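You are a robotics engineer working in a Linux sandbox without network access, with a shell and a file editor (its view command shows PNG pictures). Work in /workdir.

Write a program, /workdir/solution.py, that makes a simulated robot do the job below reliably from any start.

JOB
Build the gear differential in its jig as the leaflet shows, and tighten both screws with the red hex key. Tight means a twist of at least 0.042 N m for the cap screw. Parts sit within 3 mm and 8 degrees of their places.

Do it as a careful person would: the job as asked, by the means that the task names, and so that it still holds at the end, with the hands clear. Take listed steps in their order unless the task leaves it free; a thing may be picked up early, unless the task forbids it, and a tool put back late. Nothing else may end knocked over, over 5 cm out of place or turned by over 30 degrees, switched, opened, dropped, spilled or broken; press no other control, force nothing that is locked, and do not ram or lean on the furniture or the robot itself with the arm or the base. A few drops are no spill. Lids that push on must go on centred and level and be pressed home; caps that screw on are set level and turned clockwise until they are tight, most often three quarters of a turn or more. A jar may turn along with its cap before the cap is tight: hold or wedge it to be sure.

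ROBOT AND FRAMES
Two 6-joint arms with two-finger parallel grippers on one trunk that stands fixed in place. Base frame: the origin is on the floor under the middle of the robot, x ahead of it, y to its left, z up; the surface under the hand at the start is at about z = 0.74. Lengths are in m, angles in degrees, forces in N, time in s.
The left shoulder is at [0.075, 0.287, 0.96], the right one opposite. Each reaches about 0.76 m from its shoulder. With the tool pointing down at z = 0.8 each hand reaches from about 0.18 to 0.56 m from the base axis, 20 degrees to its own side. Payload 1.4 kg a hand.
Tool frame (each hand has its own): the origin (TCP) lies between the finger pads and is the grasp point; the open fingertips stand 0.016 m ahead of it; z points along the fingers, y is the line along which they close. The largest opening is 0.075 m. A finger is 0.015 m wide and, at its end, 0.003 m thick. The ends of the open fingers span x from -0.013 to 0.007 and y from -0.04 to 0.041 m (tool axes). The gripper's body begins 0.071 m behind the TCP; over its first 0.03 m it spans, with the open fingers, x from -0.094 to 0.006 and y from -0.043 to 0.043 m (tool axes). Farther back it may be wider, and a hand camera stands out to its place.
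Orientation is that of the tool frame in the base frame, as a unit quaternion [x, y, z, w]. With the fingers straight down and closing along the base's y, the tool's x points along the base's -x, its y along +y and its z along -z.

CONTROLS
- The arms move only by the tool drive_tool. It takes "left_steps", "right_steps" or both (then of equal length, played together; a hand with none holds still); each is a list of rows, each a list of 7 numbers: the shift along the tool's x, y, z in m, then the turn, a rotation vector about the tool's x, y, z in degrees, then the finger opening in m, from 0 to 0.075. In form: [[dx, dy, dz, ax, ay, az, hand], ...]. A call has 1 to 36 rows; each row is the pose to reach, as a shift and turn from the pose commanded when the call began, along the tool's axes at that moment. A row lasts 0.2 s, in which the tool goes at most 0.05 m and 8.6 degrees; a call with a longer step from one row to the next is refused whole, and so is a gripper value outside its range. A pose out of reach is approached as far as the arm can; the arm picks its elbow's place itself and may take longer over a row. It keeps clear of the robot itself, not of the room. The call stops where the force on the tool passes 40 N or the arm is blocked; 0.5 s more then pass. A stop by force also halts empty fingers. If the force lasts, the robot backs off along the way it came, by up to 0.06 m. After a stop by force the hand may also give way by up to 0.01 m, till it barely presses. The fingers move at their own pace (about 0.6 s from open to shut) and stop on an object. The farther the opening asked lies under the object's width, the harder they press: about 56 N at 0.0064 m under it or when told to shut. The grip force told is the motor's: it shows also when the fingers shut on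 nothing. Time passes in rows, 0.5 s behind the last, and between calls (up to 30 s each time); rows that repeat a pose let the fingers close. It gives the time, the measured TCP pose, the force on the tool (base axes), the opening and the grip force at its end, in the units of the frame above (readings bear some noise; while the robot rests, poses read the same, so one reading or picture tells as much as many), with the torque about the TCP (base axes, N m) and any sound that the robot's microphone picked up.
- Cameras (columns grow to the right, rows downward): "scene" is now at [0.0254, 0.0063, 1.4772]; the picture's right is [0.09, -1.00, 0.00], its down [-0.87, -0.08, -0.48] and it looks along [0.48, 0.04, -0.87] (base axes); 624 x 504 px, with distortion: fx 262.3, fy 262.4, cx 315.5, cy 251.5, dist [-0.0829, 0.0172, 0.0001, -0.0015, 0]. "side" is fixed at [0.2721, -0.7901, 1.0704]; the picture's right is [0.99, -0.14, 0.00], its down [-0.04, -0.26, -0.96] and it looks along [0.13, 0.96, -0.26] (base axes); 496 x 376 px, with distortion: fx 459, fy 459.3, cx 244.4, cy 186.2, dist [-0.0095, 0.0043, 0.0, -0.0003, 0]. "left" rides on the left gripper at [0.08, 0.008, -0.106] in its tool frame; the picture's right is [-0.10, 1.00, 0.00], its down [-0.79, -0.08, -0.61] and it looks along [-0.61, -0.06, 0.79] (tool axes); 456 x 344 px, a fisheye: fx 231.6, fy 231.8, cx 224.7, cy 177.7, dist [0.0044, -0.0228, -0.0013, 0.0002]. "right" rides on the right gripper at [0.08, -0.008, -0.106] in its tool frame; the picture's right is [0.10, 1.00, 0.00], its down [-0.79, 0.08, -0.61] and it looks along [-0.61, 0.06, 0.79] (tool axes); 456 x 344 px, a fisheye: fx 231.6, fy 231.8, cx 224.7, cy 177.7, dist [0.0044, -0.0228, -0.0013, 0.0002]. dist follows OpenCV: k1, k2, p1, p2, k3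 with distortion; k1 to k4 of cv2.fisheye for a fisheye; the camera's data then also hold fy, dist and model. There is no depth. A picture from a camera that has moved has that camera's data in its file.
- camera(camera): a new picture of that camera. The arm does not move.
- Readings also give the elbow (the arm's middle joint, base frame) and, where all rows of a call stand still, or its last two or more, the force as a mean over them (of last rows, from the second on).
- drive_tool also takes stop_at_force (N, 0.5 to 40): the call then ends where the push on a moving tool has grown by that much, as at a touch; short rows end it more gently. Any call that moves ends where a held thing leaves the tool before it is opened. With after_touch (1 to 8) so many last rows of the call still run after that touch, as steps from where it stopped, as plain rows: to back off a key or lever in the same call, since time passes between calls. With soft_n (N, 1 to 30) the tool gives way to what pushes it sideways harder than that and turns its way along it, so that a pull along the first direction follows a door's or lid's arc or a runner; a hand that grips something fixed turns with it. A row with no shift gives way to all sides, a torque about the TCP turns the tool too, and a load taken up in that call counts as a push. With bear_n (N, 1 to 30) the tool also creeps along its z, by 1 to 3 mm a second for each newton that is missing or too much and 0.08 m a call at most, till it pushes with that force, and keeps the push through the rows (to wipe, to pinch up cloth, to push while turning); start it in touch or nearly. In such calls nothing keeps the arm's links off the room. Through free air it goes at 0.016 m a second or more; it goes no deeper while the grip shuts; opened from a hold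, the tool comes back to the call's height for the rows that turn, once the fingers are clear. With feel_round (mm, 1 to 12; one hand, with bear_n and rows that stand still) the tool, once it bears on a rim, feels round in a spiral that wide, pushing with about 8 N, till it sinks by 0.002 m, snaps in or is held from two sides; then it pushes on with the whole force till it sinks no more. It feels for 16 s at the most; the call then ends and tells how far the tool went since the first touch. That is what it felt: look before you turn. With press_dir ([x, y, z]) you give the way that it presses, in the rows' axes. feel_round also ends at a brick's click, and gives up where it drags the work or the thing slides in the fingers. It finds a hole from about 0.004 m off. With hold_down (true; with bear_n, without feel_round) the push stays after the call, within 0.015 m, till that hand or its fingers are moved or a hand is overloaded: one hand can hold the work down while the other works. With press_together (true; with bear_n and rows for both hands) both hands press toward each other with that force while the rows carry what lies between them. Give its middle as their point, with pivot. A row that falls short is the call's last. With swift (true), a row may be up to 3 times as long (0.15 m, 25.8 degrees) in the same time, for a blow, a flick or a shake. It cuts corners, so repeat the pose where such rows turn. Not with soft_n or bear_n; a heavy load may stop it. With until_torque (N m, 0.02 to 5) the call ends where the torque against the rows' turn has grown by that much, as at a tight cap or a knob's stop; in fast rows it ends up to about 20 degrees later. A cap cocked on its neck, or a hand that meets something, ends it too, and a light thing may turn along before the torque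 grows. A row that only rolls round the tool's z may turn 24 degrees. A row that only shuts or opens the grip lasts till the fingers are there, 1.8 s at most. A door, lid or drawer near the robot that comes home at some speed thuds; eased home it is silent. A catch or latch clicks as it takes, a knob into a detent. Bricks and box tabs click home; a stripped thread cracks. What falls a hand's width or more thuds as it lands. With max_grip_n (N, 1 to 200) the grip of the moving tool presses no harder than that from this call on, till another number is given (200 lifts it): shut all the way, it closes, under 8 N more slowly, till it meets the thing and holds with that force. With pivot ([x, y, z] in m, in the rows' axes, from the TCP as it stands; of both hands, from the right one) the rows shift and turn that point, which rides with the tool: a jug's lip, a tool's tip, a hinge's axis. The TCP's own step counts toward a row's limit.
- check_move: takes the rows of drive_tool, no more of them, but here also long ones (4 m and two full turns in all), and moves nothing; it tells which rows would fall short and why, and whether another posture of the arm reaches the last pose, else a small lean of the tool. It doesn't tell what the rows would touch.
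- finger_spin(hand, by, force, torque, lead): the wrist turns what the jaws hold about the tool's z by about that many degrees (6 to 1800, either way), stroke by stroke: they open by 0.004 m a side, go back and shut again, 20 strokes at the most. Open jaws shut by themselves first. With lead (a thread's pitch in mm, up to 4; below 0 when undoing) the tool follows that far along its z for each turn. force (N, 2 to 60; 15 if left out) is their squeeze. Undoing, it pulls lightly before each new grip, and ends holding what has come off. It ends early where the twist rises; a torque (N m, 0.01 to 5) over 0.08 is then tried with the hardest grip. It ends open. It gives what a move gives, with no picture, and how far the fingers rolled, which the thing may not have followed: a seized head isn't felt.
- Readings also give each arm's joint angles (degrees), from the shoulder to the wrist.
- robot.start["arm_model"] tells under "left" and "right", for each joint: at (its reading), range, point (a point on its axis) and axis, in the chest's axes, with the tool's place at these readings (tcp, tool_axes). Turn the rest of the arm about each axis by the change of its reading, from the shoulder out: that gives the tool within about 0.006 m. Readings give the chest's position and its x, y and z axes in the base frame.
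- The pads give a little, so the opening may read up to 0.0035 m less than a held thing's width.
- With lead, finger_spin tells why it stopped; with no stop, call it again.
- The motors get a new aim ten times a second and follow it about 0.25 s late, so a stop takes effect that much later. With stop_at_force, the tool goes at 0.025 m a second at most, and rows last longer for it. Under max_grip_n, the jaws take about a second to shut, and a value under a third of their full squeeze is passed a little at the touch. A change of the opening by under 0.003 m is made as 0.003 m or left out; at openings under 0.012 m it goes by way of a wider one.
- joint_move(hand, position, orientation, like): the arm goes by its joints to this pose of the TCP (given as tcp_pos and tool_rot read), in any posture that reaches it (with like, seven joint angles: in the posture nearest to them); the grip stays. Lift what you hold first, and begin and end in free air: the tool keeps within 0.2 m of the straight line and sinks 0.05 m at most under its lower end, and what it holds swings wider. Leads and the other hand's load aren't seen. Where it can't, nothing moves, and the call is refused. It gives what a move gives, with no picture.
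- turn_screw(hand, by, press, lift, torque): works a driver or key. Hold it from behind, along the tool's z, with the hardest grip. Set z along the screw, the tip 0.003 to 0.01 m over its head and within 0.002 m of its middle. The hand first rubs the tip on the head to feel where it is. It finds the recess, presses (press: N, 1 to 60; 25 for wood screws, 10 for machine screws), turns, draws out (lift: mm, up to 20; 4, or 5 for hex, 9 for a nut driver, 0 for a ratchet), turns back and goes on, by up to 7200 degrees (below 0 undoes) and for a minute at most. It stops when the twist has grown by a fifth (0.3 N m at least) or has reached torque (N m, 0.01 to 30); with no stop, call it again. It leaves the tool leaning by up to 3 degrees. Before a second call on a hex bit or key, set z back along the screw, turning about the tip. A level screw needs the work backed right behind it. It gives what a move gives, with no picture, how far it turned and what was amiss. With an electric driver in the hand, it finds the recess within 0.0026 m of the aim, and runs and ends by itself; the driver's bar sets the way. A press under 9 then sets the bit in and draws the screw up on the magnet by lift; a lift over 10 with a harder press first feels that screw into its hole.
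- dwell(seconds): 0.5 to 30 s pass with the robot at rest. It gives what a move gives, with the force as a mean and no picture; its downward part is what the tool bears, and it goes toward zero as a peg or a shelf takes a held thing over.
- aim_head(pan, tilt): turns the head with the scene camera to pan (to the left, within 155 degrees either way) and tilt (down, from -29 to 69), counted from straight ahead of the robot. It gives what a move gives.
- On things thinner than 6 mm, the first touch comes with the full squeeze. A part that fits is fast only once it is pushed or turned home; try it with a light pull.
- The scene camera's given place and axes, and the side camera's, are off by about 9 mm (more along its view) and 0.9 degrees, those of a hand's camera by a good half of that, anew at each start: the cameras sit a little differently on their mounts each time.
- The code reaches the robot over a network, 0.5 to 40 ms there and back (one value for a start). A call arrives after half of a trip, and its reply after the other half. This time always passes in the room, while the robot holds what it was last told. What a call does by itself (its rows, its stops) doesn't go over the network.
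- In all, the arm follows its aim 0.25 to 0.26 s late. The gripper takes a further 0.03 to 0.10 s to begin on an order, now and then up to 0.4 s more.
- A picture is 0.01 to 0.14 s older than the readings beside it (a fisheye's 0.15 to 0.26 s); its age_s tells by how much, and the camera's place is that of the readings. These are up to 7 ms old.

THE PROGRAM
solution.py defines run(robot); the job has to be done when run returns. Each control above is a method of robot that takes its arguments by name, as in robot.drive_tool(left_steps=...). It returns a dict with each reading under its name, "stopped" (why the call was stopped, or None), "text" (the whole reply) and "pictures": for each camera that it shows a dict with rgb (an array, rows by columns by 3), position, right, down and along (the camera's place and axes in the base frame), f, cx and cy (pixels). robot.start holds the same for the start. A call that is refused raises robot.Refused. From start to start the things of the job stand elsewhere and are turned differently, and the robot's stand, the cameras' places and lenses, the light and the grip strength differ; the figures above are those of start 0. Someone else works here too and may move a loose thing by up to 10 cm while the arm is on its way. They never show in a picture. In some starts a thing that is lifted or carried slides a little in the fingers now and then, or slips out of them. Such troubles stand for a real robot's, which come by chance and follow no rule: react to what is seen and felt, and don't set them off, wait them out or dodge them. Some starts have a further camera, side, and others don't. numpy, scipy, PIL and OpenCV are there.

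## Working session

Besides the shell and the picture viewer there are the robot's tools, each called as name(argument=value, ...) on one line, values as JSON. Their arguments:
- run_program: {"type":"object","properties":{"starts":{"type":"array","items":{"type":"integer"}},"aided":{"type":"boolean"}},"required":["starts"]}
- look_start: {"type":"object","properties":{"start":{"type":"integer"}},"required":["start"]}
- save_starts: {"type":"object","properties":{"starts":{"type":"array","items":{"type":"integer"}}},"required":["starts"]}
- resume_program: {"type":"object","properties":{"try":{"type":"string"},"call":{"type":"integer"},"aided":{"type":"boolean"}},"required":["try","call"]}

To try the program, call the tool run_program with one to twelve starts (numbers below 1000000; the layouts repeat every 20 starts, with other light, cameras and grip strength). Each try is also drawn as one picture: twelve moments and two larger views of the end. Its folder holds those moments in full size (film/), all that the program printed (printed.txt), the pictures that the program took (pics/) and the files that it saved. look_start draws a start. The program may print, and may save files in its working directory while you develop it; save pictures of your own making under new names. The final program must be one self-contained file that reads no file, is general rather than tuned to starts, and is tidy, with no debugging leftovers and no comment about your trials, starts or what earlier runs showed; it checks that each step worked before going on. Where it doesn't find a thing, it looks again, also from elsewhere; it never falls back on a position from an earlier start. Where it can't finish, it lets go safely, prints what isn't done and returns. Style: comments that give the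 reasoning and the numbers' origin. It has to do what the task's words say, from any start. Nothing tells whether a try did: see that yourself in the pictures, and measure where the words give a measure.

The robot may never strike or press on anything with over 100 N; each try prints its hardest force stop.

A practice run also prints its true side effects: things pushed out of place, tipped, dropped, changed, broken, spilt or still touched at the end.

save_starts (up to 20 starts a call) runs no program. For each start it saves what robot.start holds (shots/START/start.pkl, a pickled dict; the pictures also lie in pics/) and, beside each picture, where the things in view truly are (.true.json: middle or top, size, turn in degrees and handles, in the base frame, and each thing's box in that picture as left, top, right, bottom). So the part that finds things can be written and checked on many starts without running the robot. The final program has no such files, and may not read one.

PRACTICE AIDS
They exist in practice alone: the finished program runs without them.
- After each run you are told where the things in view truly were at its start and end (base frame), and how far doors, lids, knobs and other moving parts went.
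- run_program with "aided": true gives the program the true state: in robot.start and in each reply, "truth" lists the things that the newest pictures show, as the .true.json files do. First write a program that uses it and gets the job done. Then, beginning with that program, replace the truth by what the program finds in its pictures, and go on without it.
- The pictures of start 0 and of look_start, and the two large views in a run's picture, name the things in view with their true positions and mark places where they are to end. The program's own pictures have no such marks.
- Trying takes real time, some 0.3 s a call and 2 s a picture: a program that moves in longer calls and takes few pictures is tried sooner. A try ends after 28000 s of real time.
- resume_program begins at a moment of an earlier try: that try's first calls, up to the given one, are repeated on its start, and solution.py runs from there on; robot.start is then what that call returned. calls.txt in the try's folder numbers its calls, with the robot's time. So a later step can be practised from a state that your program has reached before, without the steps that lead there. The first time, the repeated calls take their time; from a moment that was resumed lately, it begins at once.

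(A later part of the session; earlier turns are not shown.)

```bash
cd /workdir; cat src/f_motion.py src/g_cell.py
```

```text
# ---------------------------------------------------------------------------- moving

class Trouble(Exception):
    """A step did not work out."""


class TooNear(Trouble):
    """The robot would not go that near its own body."""


class Spoilt(Trouble):
    """What was built has come apart, so trying the step again is of no use."""


def between(A, B, f):
    return nudge(A, gap(B, A) * f)


def lifted(T, by):
    """T moved by a vector, or straight up by a number."""
    return frame(T[:3, 3] + (by * Z if np.isscalar(by) else by), T[:3, :3])


def turned(T, point, angle):
    """T turned about the vertical through a point."""
    return frame(point, rz(angle)) @ frame(-point) @ T


def heading(T):
    return math.atan2(T[1, 0], T[0, 0])


class Hand(Arm):
    """Drives one arm against its friction.

    A joint stays put until its command is about BAND ahead, then follows that far behind. So the command leads
    each joint by its band while it is to move, and returns to the joint afterwards.
    """

    BAND = np.array([0.3, 1.9, 0.85, 1.1, 0.9, 0.7]) * RAD
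    STIFFNESS = np.array([80, 80, 80, 10, 10, 10])  # N m per radian, from pressing on the table
    SCATTER = np.array([0.06, 0.25, 0.4, 0.15, 0.1, 0.1]) * RAD  # of a small step, as the joint breaks free

    def __init__(self, robot, name):
        super().__init__(robot.start, name)
        self.robot, self.world = robot, None
        self.hold, self.unsure = None, False  # how it holds a part, and whether that needs a second look
        self.aim, self.exact, self.jaws = self.chain.fk(self.q), False, min(self.opening, 0.075)
        # Friction differs from arm to arm, so these are learnt as it moves, for either way round: the lead
        # while gliding, and the lead that breaks a joint free in a short or a long kick.
        self.band = np.array([self.BAND * 0.85] * 2)
        self.stiction = np.array([[self.BAND * 1.35] * 2, [self.BAND * [1.5, 0.9, 1, 1, 1, 1]] * 2])

    def call(self, control, **arguments):
        try:
            reply = getattr(self.robot, control)(**arguments)
        except self.robot.Refused as refusal:
            raise Trouble(str(refusal))
        self.world.read(reply)
        return reply

    def resync(self):
        """Makes the commanded pose known again, after a stop or a control that chose its own way. Free air only."""
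        for rise in (0, 0.004, 0.01):
            T = lifted(self.chain.fk(self.q), rise)
            try:
                self.call("joint_move", hand=self.name, position=T[:3, 3].tolist(), like=self.chain.reading(self.q),
                          orientation=Rotation.from_matrix(T[:3, :3]).as_quat().tolist())
                self.aim, self.exact = T, True
                return
            except Trouble:
                continue

    def play(self, commands):
        """Runs rows through these commanded joints. Returns the last reply."""
        poses = [self.aim]
        for q in commands:
            T, last = self.chain.fk(np.clip(q, self.chain.lo + 0.003, self.chain.hi - 0.003)), poses[-1]
            step = gap(T, last)
            n = math.ceil(max(norm(step[:3]) / 0.048, norm(step[3:]) / (8.3 * RAD), 1e-9))
            poses += [between(last, T, (i + 1) / n) for i in range(n)]
        for first in range(0, len(poses) - 1, 36):
            part = [inv(poses[first]) @ T for T in poses[first + 1:first + 37]]
            rows = [[*D[:3, 3], *(rotvec(D) / RAD), self.jaws] for D in part]
            reply = self.call("drive_tool", **{self.name + "_steps": np.array(rows).tolist()})
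            if reply["stopped"] or "out of reach" in reply["text"]:
                self.aim, self.exact = self.chain.fk(self.q), False
                kind = TooNear if "robot's body" in reply["text"] else Trouble
                raise kind(reply["stopped"] or f"the {self.name} arm fell short")
        self.aim = poses[-1]
        return reply

    def lead(self, q, force, tip):
        """How far the command must lie beyond the joints q to exert `force` at the point `tip` of the tool."""
        T, pts, axes = self.chain.links(q)
        return np.cross(axes, apply(T, tip) - pts) @ force / self.STIFFNESS

    def follow(self, poses):
        """The joints for a row of true poses."""
        path = [self.joints_for(T, 1.5 * RAD) for T in poses]
        if any(q is None for q in path):
            raise Trouble(f"the {self.name} arm can't reach there")

    def line(self, goal):
        """True poses along the straight line from here to `goal`."""
        start = self.tool()
        step = gap(goal, start)
        n = math.ceil(max(norm(step[:3]) / 0.008, norm(step[3:]) / (4 * RAD), 1e-9))
        return [between(start, goal, (i + 1) / n) for i in range(n)]

    def paced(self, path, pace):
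        """The joint path from the present pose, cut into rows of `pace` metres that start and end gently."""
        path = np.array([self.q] + list(path))
        poses = [self.chain.fk(q) for q in path]
        steps = np.array([gap(b, a) for a, b in zip(poses, poses[1:])])
        # A nearly stretched arm begins to swing if its elbow is hurried, so the elbow's way counts for more there.
        elbow = 0.2 * np.abs(np.diff(path[:, 2])) / np.sin((path[1:, 2] - self.chain.crank).clip(0.1, math.pi / 2))
        length = np.max([norm(steps[:, :3], axis=1), 0.3 * norm(steps[:, 3:], axis=1), elbow], 0)
        length = np.r_[0, np.cumsum(length + 1e-9)]
        n = math.ceil(length[-1] / pace)
        speed = np.minimum(1, np.minimum(np.arange(1, n + 3), np.arange(n + 2, 0, -1)) / 2.5) if n > 1 else np.ones(1)
        marks = np.r_[0, np.cumsum(speed)] / speed.sum() * length[-1]
        return np.array([np.interp(marks, length, column) for column in path.T]).T

    def led(self, path):
        """The commands that take the joints along a path (after its first point) in spite of their friction."""
        way = np.clip(np.diff(path, axis=0) / (0.04 * RAD), -1, 1)
        return path[1:] + way * np.where(way > 0, self.band[1], self.band[0])

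    def glide(self, path, pace=0.03, free=True):
        """Follows a joint path and comes to rest, so that a picture taken next is a still one."""
        path = self.paced(path, pace)
        commands = list(self.led(path))
        reply = self.play(commands + commands[-1:] * 2 + [path[-1]])
        if self.exact and free:
            last = path[-1] - path[max(0, len(path) - 5)]
            which = (last > 0).astype(int), range(6)
            clear = (np.abs(last) > 0.5 * RAD) & (last * (path[-1] - path[-2]) > 0.03 * RAD * np.abs(last))
            self.band[which] += 0.5 * np.clip((path[-1] - self.q) * np.sign(last), -0.8 * RAD, 0.8 * RAD) * clear
            self.band = np.clip(self.band, 0.3 * self.BAND, 1.8 * self.BAND)
        if (np.abs(self.q - path[-1]) > self.BAND + 1.2 * RAD).any():
            print("glide off", self.name, (self.q - path[-1]) / RAD, reply["stopped"], reply["text"][:200].split("left_tcp")[0])  #dev
        return reply

    def slide(self, goal, pace=0.02, free=True):
        return self.glide(self.follow(self.line(goal)), pace, free)

    def withdraw(self, goal):
        """Slides toward `goal` as far as the arm can."""
        poses = list(itertools.takewhile(lambda T: self.joints_for(T, 1.5 * RAD) is not None, self.line(goal)))
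        if poses:
            self.glide(self.follow(poses), 0.01, False)

    def inch(self, step):
        """Turns joints by small amounts, each with a short kick that barely breaks it free."""
        before, long = self.q, (np.abs(step) > 0.7 * RAD) | (np.arange(6) == 0)
        which, gain = (long.astype(int), (step > 0).astype(int), range(6)), np.where(long, 1.0, 0.5)
        kick, rows = np.sign(step) * self.stiction[which] + step / gain, np.where(long, 3, 1)
        self.play([before + np.where(rows > i, kick, step) for i in range(rows[step != 0].max() + 2)])
        short = np.abs(step) - np.sign(step) * (self.q - before)
        self.stiction[which] += 0.5 * np.clip(short / gain, -0.4 * RAD, 0.4 * RAD)
        self.stiction = np.clip(self.stiction, 0.5 * self.BAND, 2.4 * self.BAND)

    def settle(self, goal, point, allow, tries=8):
        """Brings the tool to the true pose `goal` within `allow` (shift at `point`, turn; base axes).

        Each round uses only the joints whose gain outweighs their scatter. Returns whether it got there.
        """
        for _ in range(tries):
            T = self.tool()
            tip = apply(inv(goal), point)
            error = np.r_[point - apply(T, tip), gap(goal, T)[3:]] / allow
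            if np.abs(error).max() < 1 or _ == tries - 1: print("  settle", _, (error * allow * SC).round(2))  #dev
            if np.abs(error).max() < 1:
                return True
            J = self.chain.jacobian(self.q)
            J[:3] += np.cross(J[3:].T, apply(T, tip) - T[:3, 3]).T
            J, best = J / allow[:, None], (3 * norm(error) ** 2, None)
            for choice in range(1, 64):
                used = np.array([choice >> j & 1 for j in range(6)], bool)
                step = np.zeros(6)
                step[used] = np.linalg.solve(J[:, used].T @ J[:, used] + np.eye(used.sum()) * (0.2 / RAD) ** 2, J[:, used].T @ error)
                cost = 3 * norm(error - J @ step) ** 2 + ((J * self.SCATTER)[:, used] ** 2).sum()
                if cost < best[0]:
                    best = cost, step
            if best[0] > 2.7 * norm(error) ** 2:
                print("  settle gives up", _, (error * allow * SC).round(2))  #dev
                break
            self.inch(best[1])
        return False

    def downward(self, point):
        """How a point that rides on the tool moves as the shoulder joint alone turns by a radian."""
        _, pts, axes = self.chain.links(self.q)
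        return np.cross(axes[1], point - pts[1])

    def touch_down(self, point, depth, force):
        """Lowers a point on the tool by `depth` and bears on with `force`.

        Joints that start together break free at different moments, which sends the tool a millimetre astray.
        The shoulder alone keeps to its arc.
        """
        q, tip = self.q, apply(inv(self.tool()), point)
        step = np.eye(6)[1] * (self.band[1, 1] - depth / self.downward(point)[2])
        self.play([q + step + self.lead(q, -push * Z, tip) for push in (force / 3, force)])

    def stir(self, point, push, force):
        """Bears down on a point of the tool with `force`, while a sideways `push` goes round and round it."""
        q, tip = self.q, apply(inv(self.tool()), point)
        pushes = [push * rz(a * RAD) @ X for a in range(0, 541, 45)] + [0, 0]
        self.play([q + self.lead(q, side - force * Z, tip) for side in pushes])

    def press_round(self, T, point, start, end, force):
        """Turns the tool round the vertical through a point on it, bearing down there.

        The angles count from the pose T. Whatever the tool is now off that way is made up for as it goes.
        """
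        share = np.linspace(0, 1, 2 + int(abs(end - start) / (6.7 * RAD)))
        path, tip = self.follow(turned(T, point, start + (end - start) * f) for f in share), apply(inv(T), point)
        path += np.outer(1 - share, self.q - path[0])
        commands = [command + self.lead(q, -force * Z, tip) for q, command in zip(path[1:], self.led(path))]
        self.play(commands + commands[-1:])

    def grip(self, opening, force=200, wait=5):
        self.jaws = opening
        return self.call("drive_tool", **{self.name + "_steps": [[0, 0, 0, 0, 0, 0, opening]] * wait}, max_grip_n=force)


# ---------------------------------------------------------------------------- the work place

KIND = {"jig": "jig", "gear board": "gear board", "flange board": "flange board", "case": "case", "lower sun": "sun",
        "cross": "cross", "upper sun": "sun", "gasket": "gasket", "ring": "ring", "first screw": "screw",
        "second screw": "screw", "key": "key", "bearing": "bearing", "cup": "cup"}
MARKS = ("jig", "gear board", "flange board")
SCREWS = ("first screw", "second screw")
FIRM = 0.42  # share of its edges that a thing must show for a picture to be steadied by it
LIMB = 0.045  # half the thickness of an arm's links
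# The robot won't be sent within x = 0.167, z = 0.86 of its own stand; commands lead the tool by another 12 mm.
STAND = np.array([0.178, 0.875])


def pointing(p, roll=0.0, pitch=0.0, side=0.0):
    """A tool frame at p with the fingers down, rolled about the vertical, then leaned (degrees)."""
    return frame(p, rz(roll * RAD) @ rx(side * RAD) @ ry((180 - pitch) * RAD))


def bearing(origin, point):
    """The direction of one point from another, in degrees."""
    return math.atan2(*(point - origin)[1::-1]) / RAD


def apart(a, b, far=0.04):
    """The gap between two things; gaps over `far` are given as `far`."""
    if norm(a.centre() - b.centre()) > a.shape.radius + b.shape.radius + far:
        return far
    for one, other in ((a, b), (b, a)):
        pts = apply(inv(other.T) @ one.T, one.shape.skin)
        pts = pts[((pts > other.shape.lo - far) & (pts < other.shape.hi + far)).all(1)]
        if len(pts):
            far = min(far, other.shape.distance(pts).min())
    return far


def mean(scores):
    return sum(scores.values()) / max(1, len(scores))


def lowest(thing):
    return (thing.shape.skin @ thing.T[2, :3]).min() + thing.T[2, 3]


class Cell:
    """Both hands in their surroundings: looking, and getting about without touching anything."""

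    def __init__(self, robot):
        self.robot, self.rng, self.walls = robot, np.random.default_rng(0), []
        self.left, self.right = self.hands = Hand(robot, "left"), Hand(robot, "right")
        self.world = self.left.world = self.right.world = World(self.hands, KIND)
        self.things = self.world.things
        self.stand = STAND.copy()
        self.firm = list(MARKS)  # things whose places can be trusted to steady a picture

    def other(self, hand):
        return self.left if hand is self.right else self.right

    def picture(self, hand):
        view = View(self.robot.camera(camera=hand.name)["pictures"][hand.name])
        view.T = hand.tool() @ hand.eye()
        # The gripper's rails hide all below a third of a focal length; the lens's circle ends at 0.98.
        y, x = np.indices(view.free.shape)
        view.free[(y > view.c[1] + 0.3 * view.f[1]) | (np.hypot(x - view.c[0], y - view.c[1]) > 0.96 * view.f[0])] = 0
        view.balance()
        return view

    def steady(self, hand, view, firm):
        """Finds a picture's camera by firm things. Returns the share of its edges that each visible one shows."""
        view.T, scores = hand.tool() @ hand.eye(), {}
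        if self.world.orient(hand, view, firm):
            for thing in firm:
                self.world.last = None  #dev
                scores[thing.name] = self.world.measure(hand, view, thing, FIRM)
                view.last[thing.name] = self.world.last  #dev
        return {name: score for name, score in scores.items() if score is not None}

    def look(self, hand, *wanted):
        """Takes a picture, finds its camera by the firm things, then measures the wanted ones. Returns the view."""
        view, world = self.picture(hand), self.world
        eye = world.slot[hand.name].start + 12
        if world.P.diagonal()[eye:eye + 3].max() > (0.6 * MM) ** 2 and not world.held(hand):
            world.measure(hand, view, hand.body()[0], 0.4)
        away = {self.things[name]: norm(self.things[name].centre() - view.T[:3, 3]) for name in self.firm}
        firm = [t for t in away if t not in wanted and (t.name in MARKS or away[t] < 0.26)]
        firm.sort(key=lambda t: away[t] / math.sqrt(t.shape.radius))
        view.last = {}  #dev
        before, scores = world.state(), self.steady(hand, view, firm)
        # A poor match may mean that the arm is farther off than was thought, so it gets a wider search.
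        if mean(scores) < 0.55:
            first = world.state()
            world.restore(before)
            world.shake(hand)
            wider = self.steady(hand, view, firm)
            print("   relocate", scores and round(mean(scores), 2), round(mean(wider), 2))  #dev
            if mean(wider) > max(FIRM, mean(scores) + 0.1):
                scores = wider
            else:
                world.restore(first)
        view.scores, view.steady = scores, max(scores.values(), default=0) >= FIRM
        # The boards lie loose, so one that fails to match where the jig does may have been pushed.
        for board in (t for t in firm if scores.get(t.name, 1) < 0.25 and t.name in MARKS and scores.get("jig", 0) > 0.55):
            before = world.state()
            world.loosen(board, spread([10, 10, 0], [0, 0, 5]))
            if (world.measure(hand, view, board, 0.6) or 0) < 0.6:
                world.restore(before)
            else: print("   BOARD MOVED", board.name, world.last[0] * SC)  #dev
        for thing in wanted:
            world.last = None  #dev
            scores[thing.name] = world.measure(hand, view, thing, 0.28 if view.steady else 0.5)
            view.last[thing.name] = world.last  #dev
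        view.T, view.own, view.cache = hand.tool() @ hand.eye(), world.scene(hand)[len(self.things):], {}
        dev_look(self, hand, view, wanted)  #dev
        return view

    def limbs(self, hand, q):
        pts = hand.chain.links(q + hand.bend(q, hand.fix))[1]
        pts[0] = pts[0] - 0.16 * Z  # the shoulder stands on a post
        return np.concatenate([np.linspace(pts[i], pts[i + 1], n) for i, n in ((0, 4), (1, 6), (2, 6), (3, 2))])

    def room(self, hand, q, fingers=None, load=None, skip=(), far=0.04):
        """The least gap between the arm at the joints q, with `load` (a thing and its grip), and all else."""
        T, other = hand.tool(q), self.other(hand)
        own = hand.body(T, fingers) + ([load[0].at(T @ load[1])] if load else [])
        rest = [t for t in self.things.values() if t.name not in skip and t.name != own[-1].name] + self.walls
        if "flange board" in self.things and "key" not in self.things:
            rest.append(Thing("key", KEY_ROOM, self.things["flange board"].T))
        limbs = self.limbs(hand, q)
        far = min([far] + [lowest(t) - TABLE for t in own] + [t.distance(limbs).min() - LIMB for t in self.walls]
                  + [(t.distance(limbs[:7]) - 0.012 * (np.arange(7) < 4)).min() - LIMB for t in own])
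        if T[0, 3] < 0.4:
            out = min((apply(t.T, t.shape.skin)[:, ::2] - self.stand).max(1).min() for t in hand.body(hand.chain.fk(q), fingers))
            far = far if out > 0 else min(far, out)
        if other.name not in skip:
            theirs, body = self.limbs(other, other.q), other.body()
            # The robot refuses to come near itself, so the arms keep a further 15 mm apart.
            far = min([far + 0.015, norm(limbs[:, None] - theirs, axis=2).min() - 2 * LIMB]
                      + [t.distance(limbs).min() - LIMB for t in body] + [t.distance(theirs).min() - LIMB for t in own]
                      + [apart(a, b, far + 0.015) for a in own for b in body]) - 0.015
        for a in own:
            for b in rest:
                far = apart(a, b, far)
        return far

    def load(self, hand):
        thing = self.world.held(hand)
        return thing and (thing, self.world.grips[thing.name][1])

    def raised(self, hand, q, height):
        """Joints for the pose at q lifted by `height`, drawn in toward the shoulder as far as the reach needs."""
        T = hand.tool(q)
        inward = unit((hand.chain.base - T[:3, 3]) * [1, 1, 0])
        tries = (hand.joints_for(lifted(T, height * (Z + k * inward)), 1.5 * RAD) for k in (0, 0.25, 0.5, 1))
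        return next((found for found in tries if found is not None), None)

    def route(self, hand, goal):
        """A joint path to the joints `goal` that keeps 25 mm from everything, or as much as its ends allow; or None.

        It also keeps 60 mm over the table, above any part that is not where it was last seen.
        """
        load = self.load(hand)
        fingers = None if load else finger_shape(max(hand.opening, hand.jaws))
        ends = [min(0.025, self.room(hand, q, fingers, load)) for q in (hand.q, goal)]
        places = [hand.tool(q)[:3, 3] for q in (hand.q, goal)]
        ceiling = TABLE + 0.06 + max(0.016, places[0][2] - lowest(load[0]) if load else 0)

        def spare(corners, least):
            worst, path = 1.0, []
            for a, b in zip(corners, corners[1:]):
                path += list(np.linspace(a, b, 2 + int(np.abs(b - a) @ [1, 1, 1, 0.6, 0.6, 0.4] / (3 * RAD)))[1:])
            for i in self.rng.permutation(len(path)):
                p = hand.tool(path[i])[:3, 3]
                need = min([0.025] + [end - 0.003 + 0.25 * norm(p - place) for end, place in zip(ends, places)])
                height = min([ceiling] + [place[2] - 0.003 + 0.5 * norm((p - place)[:2]) for place in places])
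                worst = min(worst, self.room(hand, path[i], fingers, load, far=0.026) - need, (p[2] - height) / 3)
                if worst < least:
                    break
            return worst, path

        best = -1.0, None
        heights = [(0, 0), (0.04, 0), (0, 0.04), (0.04, 0.04), (0.08, 0.04), (0.04, 0.08), (0.09, 0.09), (0.14, 0.14)]
        for i, (up, down) in enumerate(heights + list(self.rng.uniform(0, 0.14, (40, 2)))):
            corners = [hand.q, self.raised(hand, hand.q, up), self.raised(hand, goal, down), goal]
            if i >= len(heights):
                corners.insert(2, hand.joints_for(pointing(self.rng.uniform([0.2, -0.15, 0.92], [0.42, 0.15, 1.05])
                                                           + hand.chain.base[1] * Y, self.rng.uniform(-60, 60))))
            best = max(best, spare([q for q in corners if q is not None], best[0]), key=lambda found: found[0])
            if best[0] >= 0:
                break
        if best[0] < 0: print("route", hand.name, i, round(best[0] * 1e3, 1), np.round(ends, 3))  #dev
        return best[1] if best[0] > -0.012 else None

    def travel(self, hand, goal, must=True):
        """Takes the hand through free air to the true pose `goal`. Returns whether there was a way."""
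        if not hand.exact:
            hand.resync()
        path = self.route(hand, hand.follow([goal])[0])
        if path:
            hand.glide(path, 0.03 if self.world.held(hand) else 0.04)
        elif must:
            raise Trouble(f"the {hand.name} arm has no free way")
        return bool(path)

    def park(self, hand):
        place = pointing([0.25, math.copysign(0.42, hand.chain.base[1]), 0.98])
        if norm(hand.tool()[:3, 3] - place[:3, 3]) > 0.04:
            self.travel(hand, place)

    def behold(self, hand, point, course, slope, distance, *wanted, across=0.0):
        """Looks at `point` from about that distance, along a ray of about that course and slope from the vertical.

        The point comes to lie 22 degrees above the picture's middle, clear of the fingers; `across` is the tangent
        of an angle by which it, and the ray, go to the side. Returns the view in a list, which is empty if there is
        no such view or its camera's place stays unknown.
        """
        eye = hand.eye()
        ray = eye[:3, :3] @ unit([across, -0.4, 1])
        changes = itertools.product(range(-120, 121, 20), range(-30, 31, 10), (0, 0.025, 0.05, 0.09), (0, -20, 20))
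        blocks = [t for t in [*self.things.values(), *self.other(hand).body()] if t.distance(point) > 0.025]
        refusals = 0
        for turn, lean, farther, side in sorted(changes, key=lambda c: norm(np.array(c) / [40, 15, 0.03, 15])):
            T = pointing(point, course + turn, slope + lean - 15, side) @ frame(-eye[:3, 3] - ray * (distance + farther))
            q, camera = hand.joints_for(T, 6 * RAD), apply(T, eye[:3, 3])
            if (q is not None and refusals < 3 and q[3] > 0
                    and self.room(hand, q, SHAPES["open"], self.load(hand), far=0.025) >= 0.025
                    and trace(blocks, camera, unit(point - camera)[None])[0][0] > distance + farther - 0.03):
                hand.jaws = hand.jaws if self.world.held(hand) else 0.075
                self.dbg = turn, lean, farther, side, (q / RAD).round()  #dev
                if not self.travel(hand, T, False):
                    refusals += 1
                    continue
                view = self.look(hand, *wanted)
                return [view] if view.steady else []
        return []
```

```bash
cd /workdir; cat src/j_handle.py
```

```text
# ---------------------------------------------------------------------------- taking parts

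class Hold:
    """A way to hold a part: the point between the pads (mm along its axis), the width there, and how far the
    fingertips reach past that point; the squeeze, and the closing directions that work (degrees).

    Let go on the table within `sway` degrees of upright the part rights itself; it lies at a tilt of `lying`.
    """

    def __init__(self, height, width, past, sway=0, lying=90, force=200, turns=range(0, 360, 15), flip=False):
        self.point, self.width, self.past = height * MM * Z, width * MM, past * MM
        self.sway, self.lying, self.force, self.turns = sway, lying, force, turns
        self.upright = rx(math.pi) if flip else np.eye(3)
        self.eased = max(self.width + 0.006, 0.014)  # the opening that lets go; under 12 mm the jaws swing wider

    def grip(self, turn, lean, depth=1.0, side=0.0):
        """The tool in the part's frame; `depth` scales the reach past the point, `side` (mm) moves it off the middle."""
        R = self.upright @ pointing([0, 0, 0], turn, lean)[:3, :3]
        return frame(self.point, R) @ frame([side * MM, 0, depth * self.past - 0.016])

    def tilt(self, R):
        """By how many degrees a part turned by R is off upright."""
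        return math.acos(np.clip(R[2, :3] @ self.upright[:, 2], -1, 1)) / RAD

    def has(self, opening):
        """Whether the jaws' reading fits this part; the pads give by up to 2 mm."""
        return -0.003 < opening - self.width < 0.0015


HOLDS = {"case": Hold(31, 54, 8, 8), "lower sun": Hold(32, 28, 4.5, 0, 72),
         "cross": Hold(4.7, 27.8, 2.2, 25, turns=range(0, 360, 90)), "upper sun": Hold(9, 8, 8, 15, 108, flip=True),
         "gasket": Hold(0.75, 54.2, 2.5, 25, force=6), "ring": Hold(16.5, 19.4, 5, 20),
         "first screw": Hold(16, 6.6, 3, 0, 84), "second screw": Hold(16, 6.6, 3, 0, 84),
         "key": Hold(86, 13.2, 20, turns=(0, 180)), "bearing": Hold(4.5, 31.8, 3.5, 25), "cup": Hold(12, 16, 6, 15)}
FALLEN_KEY = Hold(86, 54.5, 5, turns=(90, 270))  # lying flat, only the ends of its handle are free

# Where the full hold has no room, shallower ones and ones by a fingertip's corner may do: depth, side and cost.
VARIANTS = ((1, 0, 0), (0.6, 0, 0.8), (0.6, -3, 1.1), (0.6, 3, 1.1), (0.3, 0, 1.7), (0.3, -3.5, 2), (0.3, 3.5, 2))
LEANS = [*range(-130, -50, 10), *range(-50, 51, 5), *range(60, 131, 10)]

# `grip` is the tool in the part's frame, `opening` the jaws' on the way there, `place` where the part is to go.
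Plan = collections.namedtuple("Plan", "cost hand hold grip opening place")


def backed(T, by):
    """The tool's pose T drawn back half upward and half along itself, square to the closing line."""
    way = Z - T[:3, 2]
    return lifted(T, by * unit(way - (way @ T[:3, 1]) * T[:3, 1]))


def likelier(view, old, new, scene):
    """Whether a picture's colours side with a thing's new pose wherever the old one would look different."""
    px = view.project(np.concatenate([apply(t.T, t.shape.skin) for t in (old, new)]))
    px = np.stack(np.meshgrid(*np.linspace(px.min(0), px.max(0), 70).T), -1).reshape(-1, 2)
    px, rest = px[view.usable(px)], [t for t in scene if t.name != old.name]
    a, b = (trace([t] + rest, view.T[:3, 3], view.rays(px))[1] for t in (old, new))
    differ = norm(a - b, axis=1) > 60
    if differ.sum() < 40:
        return False
    seen = view.sample(px[differ])
    likelier.last = differ.sum(), (norm(seen - b[differ], axis=1) < norm(seen - a[differ], axis=1)).mean()  #dev
    return (norm(seen - b[differ], axis=1) < norm(seen - a[differ], axis=1)).mean() > 0.55


def slid(view, thing, tool, scene):
    """The pose and its covariance if a picture shows that a thing has slid between the pads, else None."""
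    axes, before = np.kron(np.eye(2), tool[:3, :3]), agreement([Edges(view, thing, scene)])
    for size in (1, 2.5) if before < 0.3 else (1,):
        trial = thing.at(thing.T)
        slip = axes @ spread([1.5 * size, 0.3, 2 * size], [1, 5 * size, 1]) @ axes.T + spread([0, 0, 2 * size], 0)
        after, cov = fit_thing(trial, [view], scene, slip)
        likelier.last = None  #dev
        sure = after > max(0.35, before + 0.15) and likelier(view, thing, trial, scene)
        if after > before + 0.1 or before < 0.3: print("   watch %.2f %.2f" % (before, after), (gap(trial.T, thing.T) * SC).round(1), likelier.last, "SLIP" * bool(sure))  #dev
        if sure:
            return trial.T, cov
    return None


class Handler(Stock):
    """Plans grips, picks parts up with them, and puts them down."""

    def __init__(self, robot):
        super().__init__(robot)
        self.homes, self.tried = {}, []

    def strain(self, hand, T, *more):
        """How awkward a working pose is for the arm, from 0; infinite if it or one of `more` is out of reach."""
        q = hand.joints_for(T, 5 * RAD)
        others = [hand.joints_for(pose, 4 * RAD) for pose in more] if q is not None else [None]
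        if any(other is None for other in others):
            return math.inf
        spare = np.minimum(q - hand.chain.lo, hand.chain.hi - q)
        spare[0], spare[2] = spare[0] + 10 * RAD, min(joints[2] for joints in [q] + others) - hand.chain.crank - 18 * RAD
        return np.maximum(0, 1 - spare / (25 * RAD)) ** 2 @ [1, 1, 1.3, 1, 1, 1] + 0.1 * abs(q[5]) + 0.3 * abs(q[4])

    def crowding(self, hand, T, fingers, name):
        """How close a working pose comes to other things than the named one, from 0 to 2.3; infinite if it touches."""
        q = hand.joints_for(T, 2 * RAD)
        room = -1 if q is None else self.room(hand, q, fingers, None, (name, "left", "right"), far=0.009)
        return 1.5 * (math.exp(-room / 0.0025) + math.exp(-room / 0.0007)) if room > 0.0003 else math.inf

    def plan(self, thing, uses):
        """The cheapest Plan for taking a thing, or None.

        `uses(hand, grip)` lists what the job can do with a grip, each as its cost and the thing's pose at its place.
        Reach is quickly checked and room slowly, so room is checked in the order of the other costs.
        """
        hold = FALLEN_KEY if thing.name == "key" and thing.T[2, 2] < 0.7 else HOLDS[thing.name]
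        options, best, least = [], None, 2.0
        for hand, lean, turn in itertools.product(self.hands, LEANS, hold.turns):
            grip = hold.grip(turn, lean)
            T = thing.T @ grip
            if T[2, 2] < -0.4 and abs(T[2, 1]) < 0.62:
                cost = self.strain(hand, T, backed(T, 0.05), lifted(T, 0.04)) + abs(lean) / 25 + 2 * (1 + T[2, 2])
                # A way that was tried before has failed, so one at least 25 degrees from it is preferred.
                cost += sum(1.5 for who, R in self.tried if who is hand and (R * T[:3, :3]).sum() > 2.8)
                options += [(cost + more + variant[2], hand, (turn, lean, *variant[:2]), place)
                            for more, place in (uses(hand, grip) if cost < math.inf else ()) for variant in VARIANTS]
        openings = {min(0.075, max(0.014, hold.width + gap)): cost for gap, cost in ((0.016, 0), (0.009, 0.3))}
        swept = {opening: finger_shape(hold.width, opening) for opening in [*openings, hold.eased]}
        loose, takes, leaves = finger_shape(hold.width + 0.003), {}, {}

        def taking(hand, T):
            fingers, palm, _ = hand.body(T, loose)
            if apart(fingers, thing, 0.002) > 0.0001 and apart(palm, thing, 0.005) > 0.004:
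                for opening, cost in openings.items():
                    cost += self.crowding(hand, T, swept[opening], thing.name)
                    if cost < math.inf and self.crowding(hand, backed(T, 0.016), swept[opening], thing.name) < math.inf:
                        yield cost, opening

        for cost, hand, way, place in sorted(options, key=lambda option: option[0]):
            if best and cost + 0.6 * least > best.cost:
                break
            grip = hold.grip(*way)
            if (hand, way) not in takes:
                takes[hand, way] = min(taking(hand, thing.T @ grip), default=(math.inf, None))
            tight, opening = takes[hand, way]
            if opening:
                key = hand, *(place @ grip).round(4).ravel()
                if key not in leaves:
                    leaves[key] = self.crowding(hand, place @ grip, swept[hold.eased], thing.name)
                tight += leaves[key]
                least = min(least, tight)
                if cost + tight < (best.cost if best else math.inf):
                    best = Plan(cost + tight, hand, hold, grip, opening, place)
        return best

    def placing(self, places, rise):
        """The `uses` for `plan` when a thing is to come down from `rise` above to any of some poses."""
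        rated = {}

        def uses(hand, grip):
            for place in places:
                T = place @ grip
                key = hand, *T.round(4).ravel()
                if key not in rated:
                    rated[key] = self.strain(hand, T, lifted(T, rise))
                if rated[key] < math.inf:
                    yield rated[key], place
        return uses

    def free_spots(self, name):
        """Three bare places on the table, as far from other things as may be, that both hands reach well."""
        xy = np.stack(np.meshgrid(np.arange(0.25, 0.52, 0.02), np.arange(-0.16, 0.17, 0.02)), -1).reshape(-1, 2)
        xy = xy[within(self.table, xy, 0.05)]
        pts = np.c_[xy, np.full(len(xy), TABLE + 0.005)]
        clear = np.min([norm(xy[:, None] - apply(t.T, t.shape.skin[::3])[:, :2], axis=2).min(1)
                        for t in [*self.things.values(), *self.walls] if t.name != name], 0)
        clear[np.min([self.things[mark].distance(pts) for mark in MARKS], 0) < 0] = 0
        cost = 6 * np.exp(-clear / 0.035) + [sum(min(1.5, self.strain(
            hand, pointing(p + 0.04 * Z, bearing(hand.chain.base, p)))) for hand in self.hands) for p in pts]
        spots = []
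        for _ in range(3):
            spots.append(pts[cost.argmin()])
            cost += 9 * (norm(pts - spots[-1], axis=1) < 0.09)
        return spots

    def resting(self, thing, most=4):
        """The `uses` for `plan` when a thing is to be put on a free spot: upright if that can be done, else lying."""
        hold, spots, rated = HOLDS[thing.name], self.free_spots(thing.name), {}

        def rest(spot, roll, pitch, grip):
            T = pointing(spot, roll, pitch) @ inv(grip)
            return lifted(T, np.r_[(spot - thing.at(T).centre())[:2], TABLE - lowest(thing.at(T))])

        def ways(hand, grip):
            for pitch in range(-60, 61, 5):
                tilt = hold.tilt(pointing(Z, 0, pitch) @ inv(grip))
                cost = tilt / 25 + 3 * (hold.sway == 0) if tilt < hold.sway + 2.6 else 5 if abs(tilt - hold.lying) < 8 else None
                for i, roll in itertools.product(range(len(spots)), range(0, 360, 20)) if cost is not None else ():
                    T = rest(spots[i], roll, pitch, grip) @ grip
                    yield cost + 0.7 * i + 2 * (1 + T[2, 2]) + self.strain(hand, T, lifted(T, 0.04), backed(T, 0.04)), i, roll, pitch

        def uses(hand, grip):
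            key = hand, *(grip[2, :3]).round(3)
            if key not in rated:
                # The best way of each quarter turn, as the room may rule some out.
                found = sorted(way for way in ways(hand, grip) if way[0] < math.inf)
                rated[key] = sorted({(way[1], way[2] // 40): way for way in found[::-1]}.values())[:most]
            return [(cost, rest(spots[i], roll, pitch, grip)) for cost, i, roll, pitch in rated[key]]
        return uses

    def confirm(self, hand, thing):
        score = self.look(hand, thing).scores[thing.name]
        if score is not None and score < 0.13:
            raise Trouble(f"the {thing.name} is no longer where it was")

    def take(self, thing, plan):
        """Picks a thing up and lifts it clear of whatever it stood in."""
        _, hand, hold, grip, opening, _ = plan
        dev_plan(thing, plan)  #dev
        allow, near = np.r_[0.7 * MM, 0.7 * MM, 1.0 * MM, [1.5 * RAD] * 3], min(hold.past, 0.01) + 0.014
        self.park(self.other(hand))
        hand.jaws, hand.hold = opening, hold
        self.tried.append((hand, (thing.T @ grip)[:3, :3]))
        self.travel(hand, backed(thing.T @ grip, 0.045))
        self.confirm(hand, thing)
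        hand.slide(backed(thing.T @ grip, near))
        self.confirm(hand, thing)
        hand.settle(backed(thing.T @ grip, near), thing.centre(), allow * [2, 2, 4, 1, 1, 1], 3)
        hand.slide(backed(thing.T @ grip, 0.002), 0.008)
        for _ in range(2):
            self.look(hand, thing)
            hand.settle(thing.T @ grip, apply(thing.T, hold.point), allow)
        hand.grip(0, hold.force)
        print("gripped", hand.opening, (gap(hand.tool(), thing.T @ grip) * SC).round(1))  #dev
        self.homes[thing.name], self.sightings[thing.name] = thing.T.copy(), []
        for board in MARKS[1:]:
            self.world.loosen(self.things[board], spread([0.2, 0.2, 0], [0, 0, 0.1]))
        if not hold.has(hand.opening):
            hand.grip(opening)
            self.world.loosen(thing, spread(1.5, 3))
            raise Trouble(f"the grip on the {thing.name} failed")

        # The pads centre the part and square it; a round one keeps its turn about its own axis.
        held = inv(hand.tool()) @ thing.T
        point, axis, turn = apply(held, hold.point), held[:3, 2], np.cross(held[:3, :3] @ grip[:3, 1], Y)
        turn -= (turn @ axis) * axis * (len(hold.turns) > 4)
        thing.T = hand.tool() @ frame(point * [1, 0, 1], rot(turn)) @ frame(-point) @ held
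        axes = np.kron(np.eye(2), hand.tool()[:3, :3])
        self.world.put(thing, axes @ spread([0.4, 0.5, 0.4], [1.5, 1, 1.5]) @ axes.T, hand)
        self.look(hand, thing)
        hand.withdraw(lifted(hand.tool(), 0.048 if thing.name == "key" else 0.035))
        self.watch(hand, True)
        print("in hand", hand.opening, (gap(inv(hand.tool()) @ thing.T @ grip, np.eye(4)) * SC).round(1))  #dev

    def watch(self, hand, measure=False):
        """Looks, and checks in that picture that the held part has not slid in the fingers.

        The hand's camera always sees the part from the same side, so its errors would add up from picture to
        picture; the part is measured anew only where it has plainly moved, or if that is asked for.
        """
        thing = self.world.held(hand)
        if not hand.hold.has(hand.opening):
            raise Trouble(f"the {thing.name} has slipped out")
        view = self.look(hand)
        moved = slid(view, thing, hand.tool(), self.world.scene(hand))
        if moved:
            thing.T, hand.unsure = moved[0], True
            self.world.put(thing, moved[1] + spread(0.2, 0.5), hand)
        elif measure:
            self.world.measure(hand, view, thing, PRESENT)
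        view.cache = {}

    def observe(self, hand, point):
        """Has the other hand look at the held part near `point`; the holding hand's camera can't tell its distance."""
        thing, other = self.world.held(hand), self.other(hand)
        self.watch(hand)
        ray, cov = unit(thing.centre() - (hand.tool() @ hand.eye())[:3, 3]), spread(0.4, [1, 1, 0.5])
        cov[:3, :3] += np.outer(ray, ray) * (2 * MM) ** 2
        self.world.loosen(thing, cov)
        before = self.world.grips[thing.name][1]  #dev
        # Hands get closest side by side, so the part is viewed near the picture's edge.
        for course, slope in ((0, 20), (25, 35), (-25, 35)):
            views = self.behold(other, point, course, slope, 0.26, thing, across=-math.copysign(0.9, other.chain.base[1]))
            if views and (views[0].scores[thing.name] or 0) > 0.35:
                break
        self.watch(hand, True)
        print("   observed", (gap(thing.T, hand.tool() @ before) * SC).round(1), "at point", ((apply(thing.T @ inv(hand.tool() @ before), point) - point) * 1e3).round(1))  #dev
        self.park(other)
        hand.unsure = False

    def let_go(self, hand, T, cov, rise=0.04):
        """Opens the fingers, takes the part to be at T from now on, and draws the hand up."""
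        thing = self.world.held(hand)
        for _ in range(3):
            hand.grip(hand.hold.eased)
            if hand.opening > hand.hold.eased - 0.0012:
                break
            # Fingertips that can't open are inside a bore and would lift what is round them, so they rise a little first.
            print("   blocked", hand.opening)  #dev
            hand.grip(max(0, hand.hold.width - 0.004))
            hand.withdraw(lifted(hand.tool(), 0.003))
        thing.T, hand.unsure = T.copy(), False
        self.world.put(thing, cov)
        self.last_seen[thing.name] = thing.centre()
        hand.withdraw(backed(hand.tool(), rise))

    def set_down(self, hand, T):
        """Stands the held thing down at T, on the table or a board."""
        thing = self.world.held(hand)

        def goal(up):
            return lifted(T @ inv(self.world.grips[thing.name][1]), up)

        self.travel(hand, goal(0.035))
        self.watch(hand)
        hand.slide(goal(0.005), 0.01)
        self.watch(hand)
        hand.settle(goal(0.003), T[:3, 3], np.r_[3 * MM, 3 * MM, 1.5 * MM, [1.5 * RAD] * 3], 4)
        hand.touch_down(thing.centre(), lowest(thing) - lowest(thing.at(T)) + 0.001, 1)
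        print("   set down", (gap(thing.T, T) * SC).round(1))  #dev
        self.let_go(hand, thing.T, spread(2, 5))

    def put_aside(self, hand, prospect=lambda thing: 0):
        """Puts the held thing on a free spot, or failing that where it was taken from.

        `prospect` tells the cost of going on from a place where the thing would be lying.
        """
        thing, grip = self.world.held(hand), inv(self.load(hand)[1])
        fingers, best = finger_shape(hand.hold.width, hand.hold.eased), (40, self.homes[thing.name])
        for cost, T in self.resting(thing, 27)(hand, grip):
            cost += self.crowding(hand, T @ grip, fingers, thing.name)
            if cost + 3 < best[0] and HOLDS[thing.name].tilt(T) > 45:
                cost += max(3, prospect(thing.at(T)))
            elif HOLDS[thing.name].tilt(T) > 45:
                continue
            print("   rest", round(cost, 1), (T[:3, 3] * 1e3).round(), T[:3, 2].round(1))  #dev
            best = min(best, (cost, T), key=lambda rest: rest[0])
        self.set_down(hand, best[1])
```

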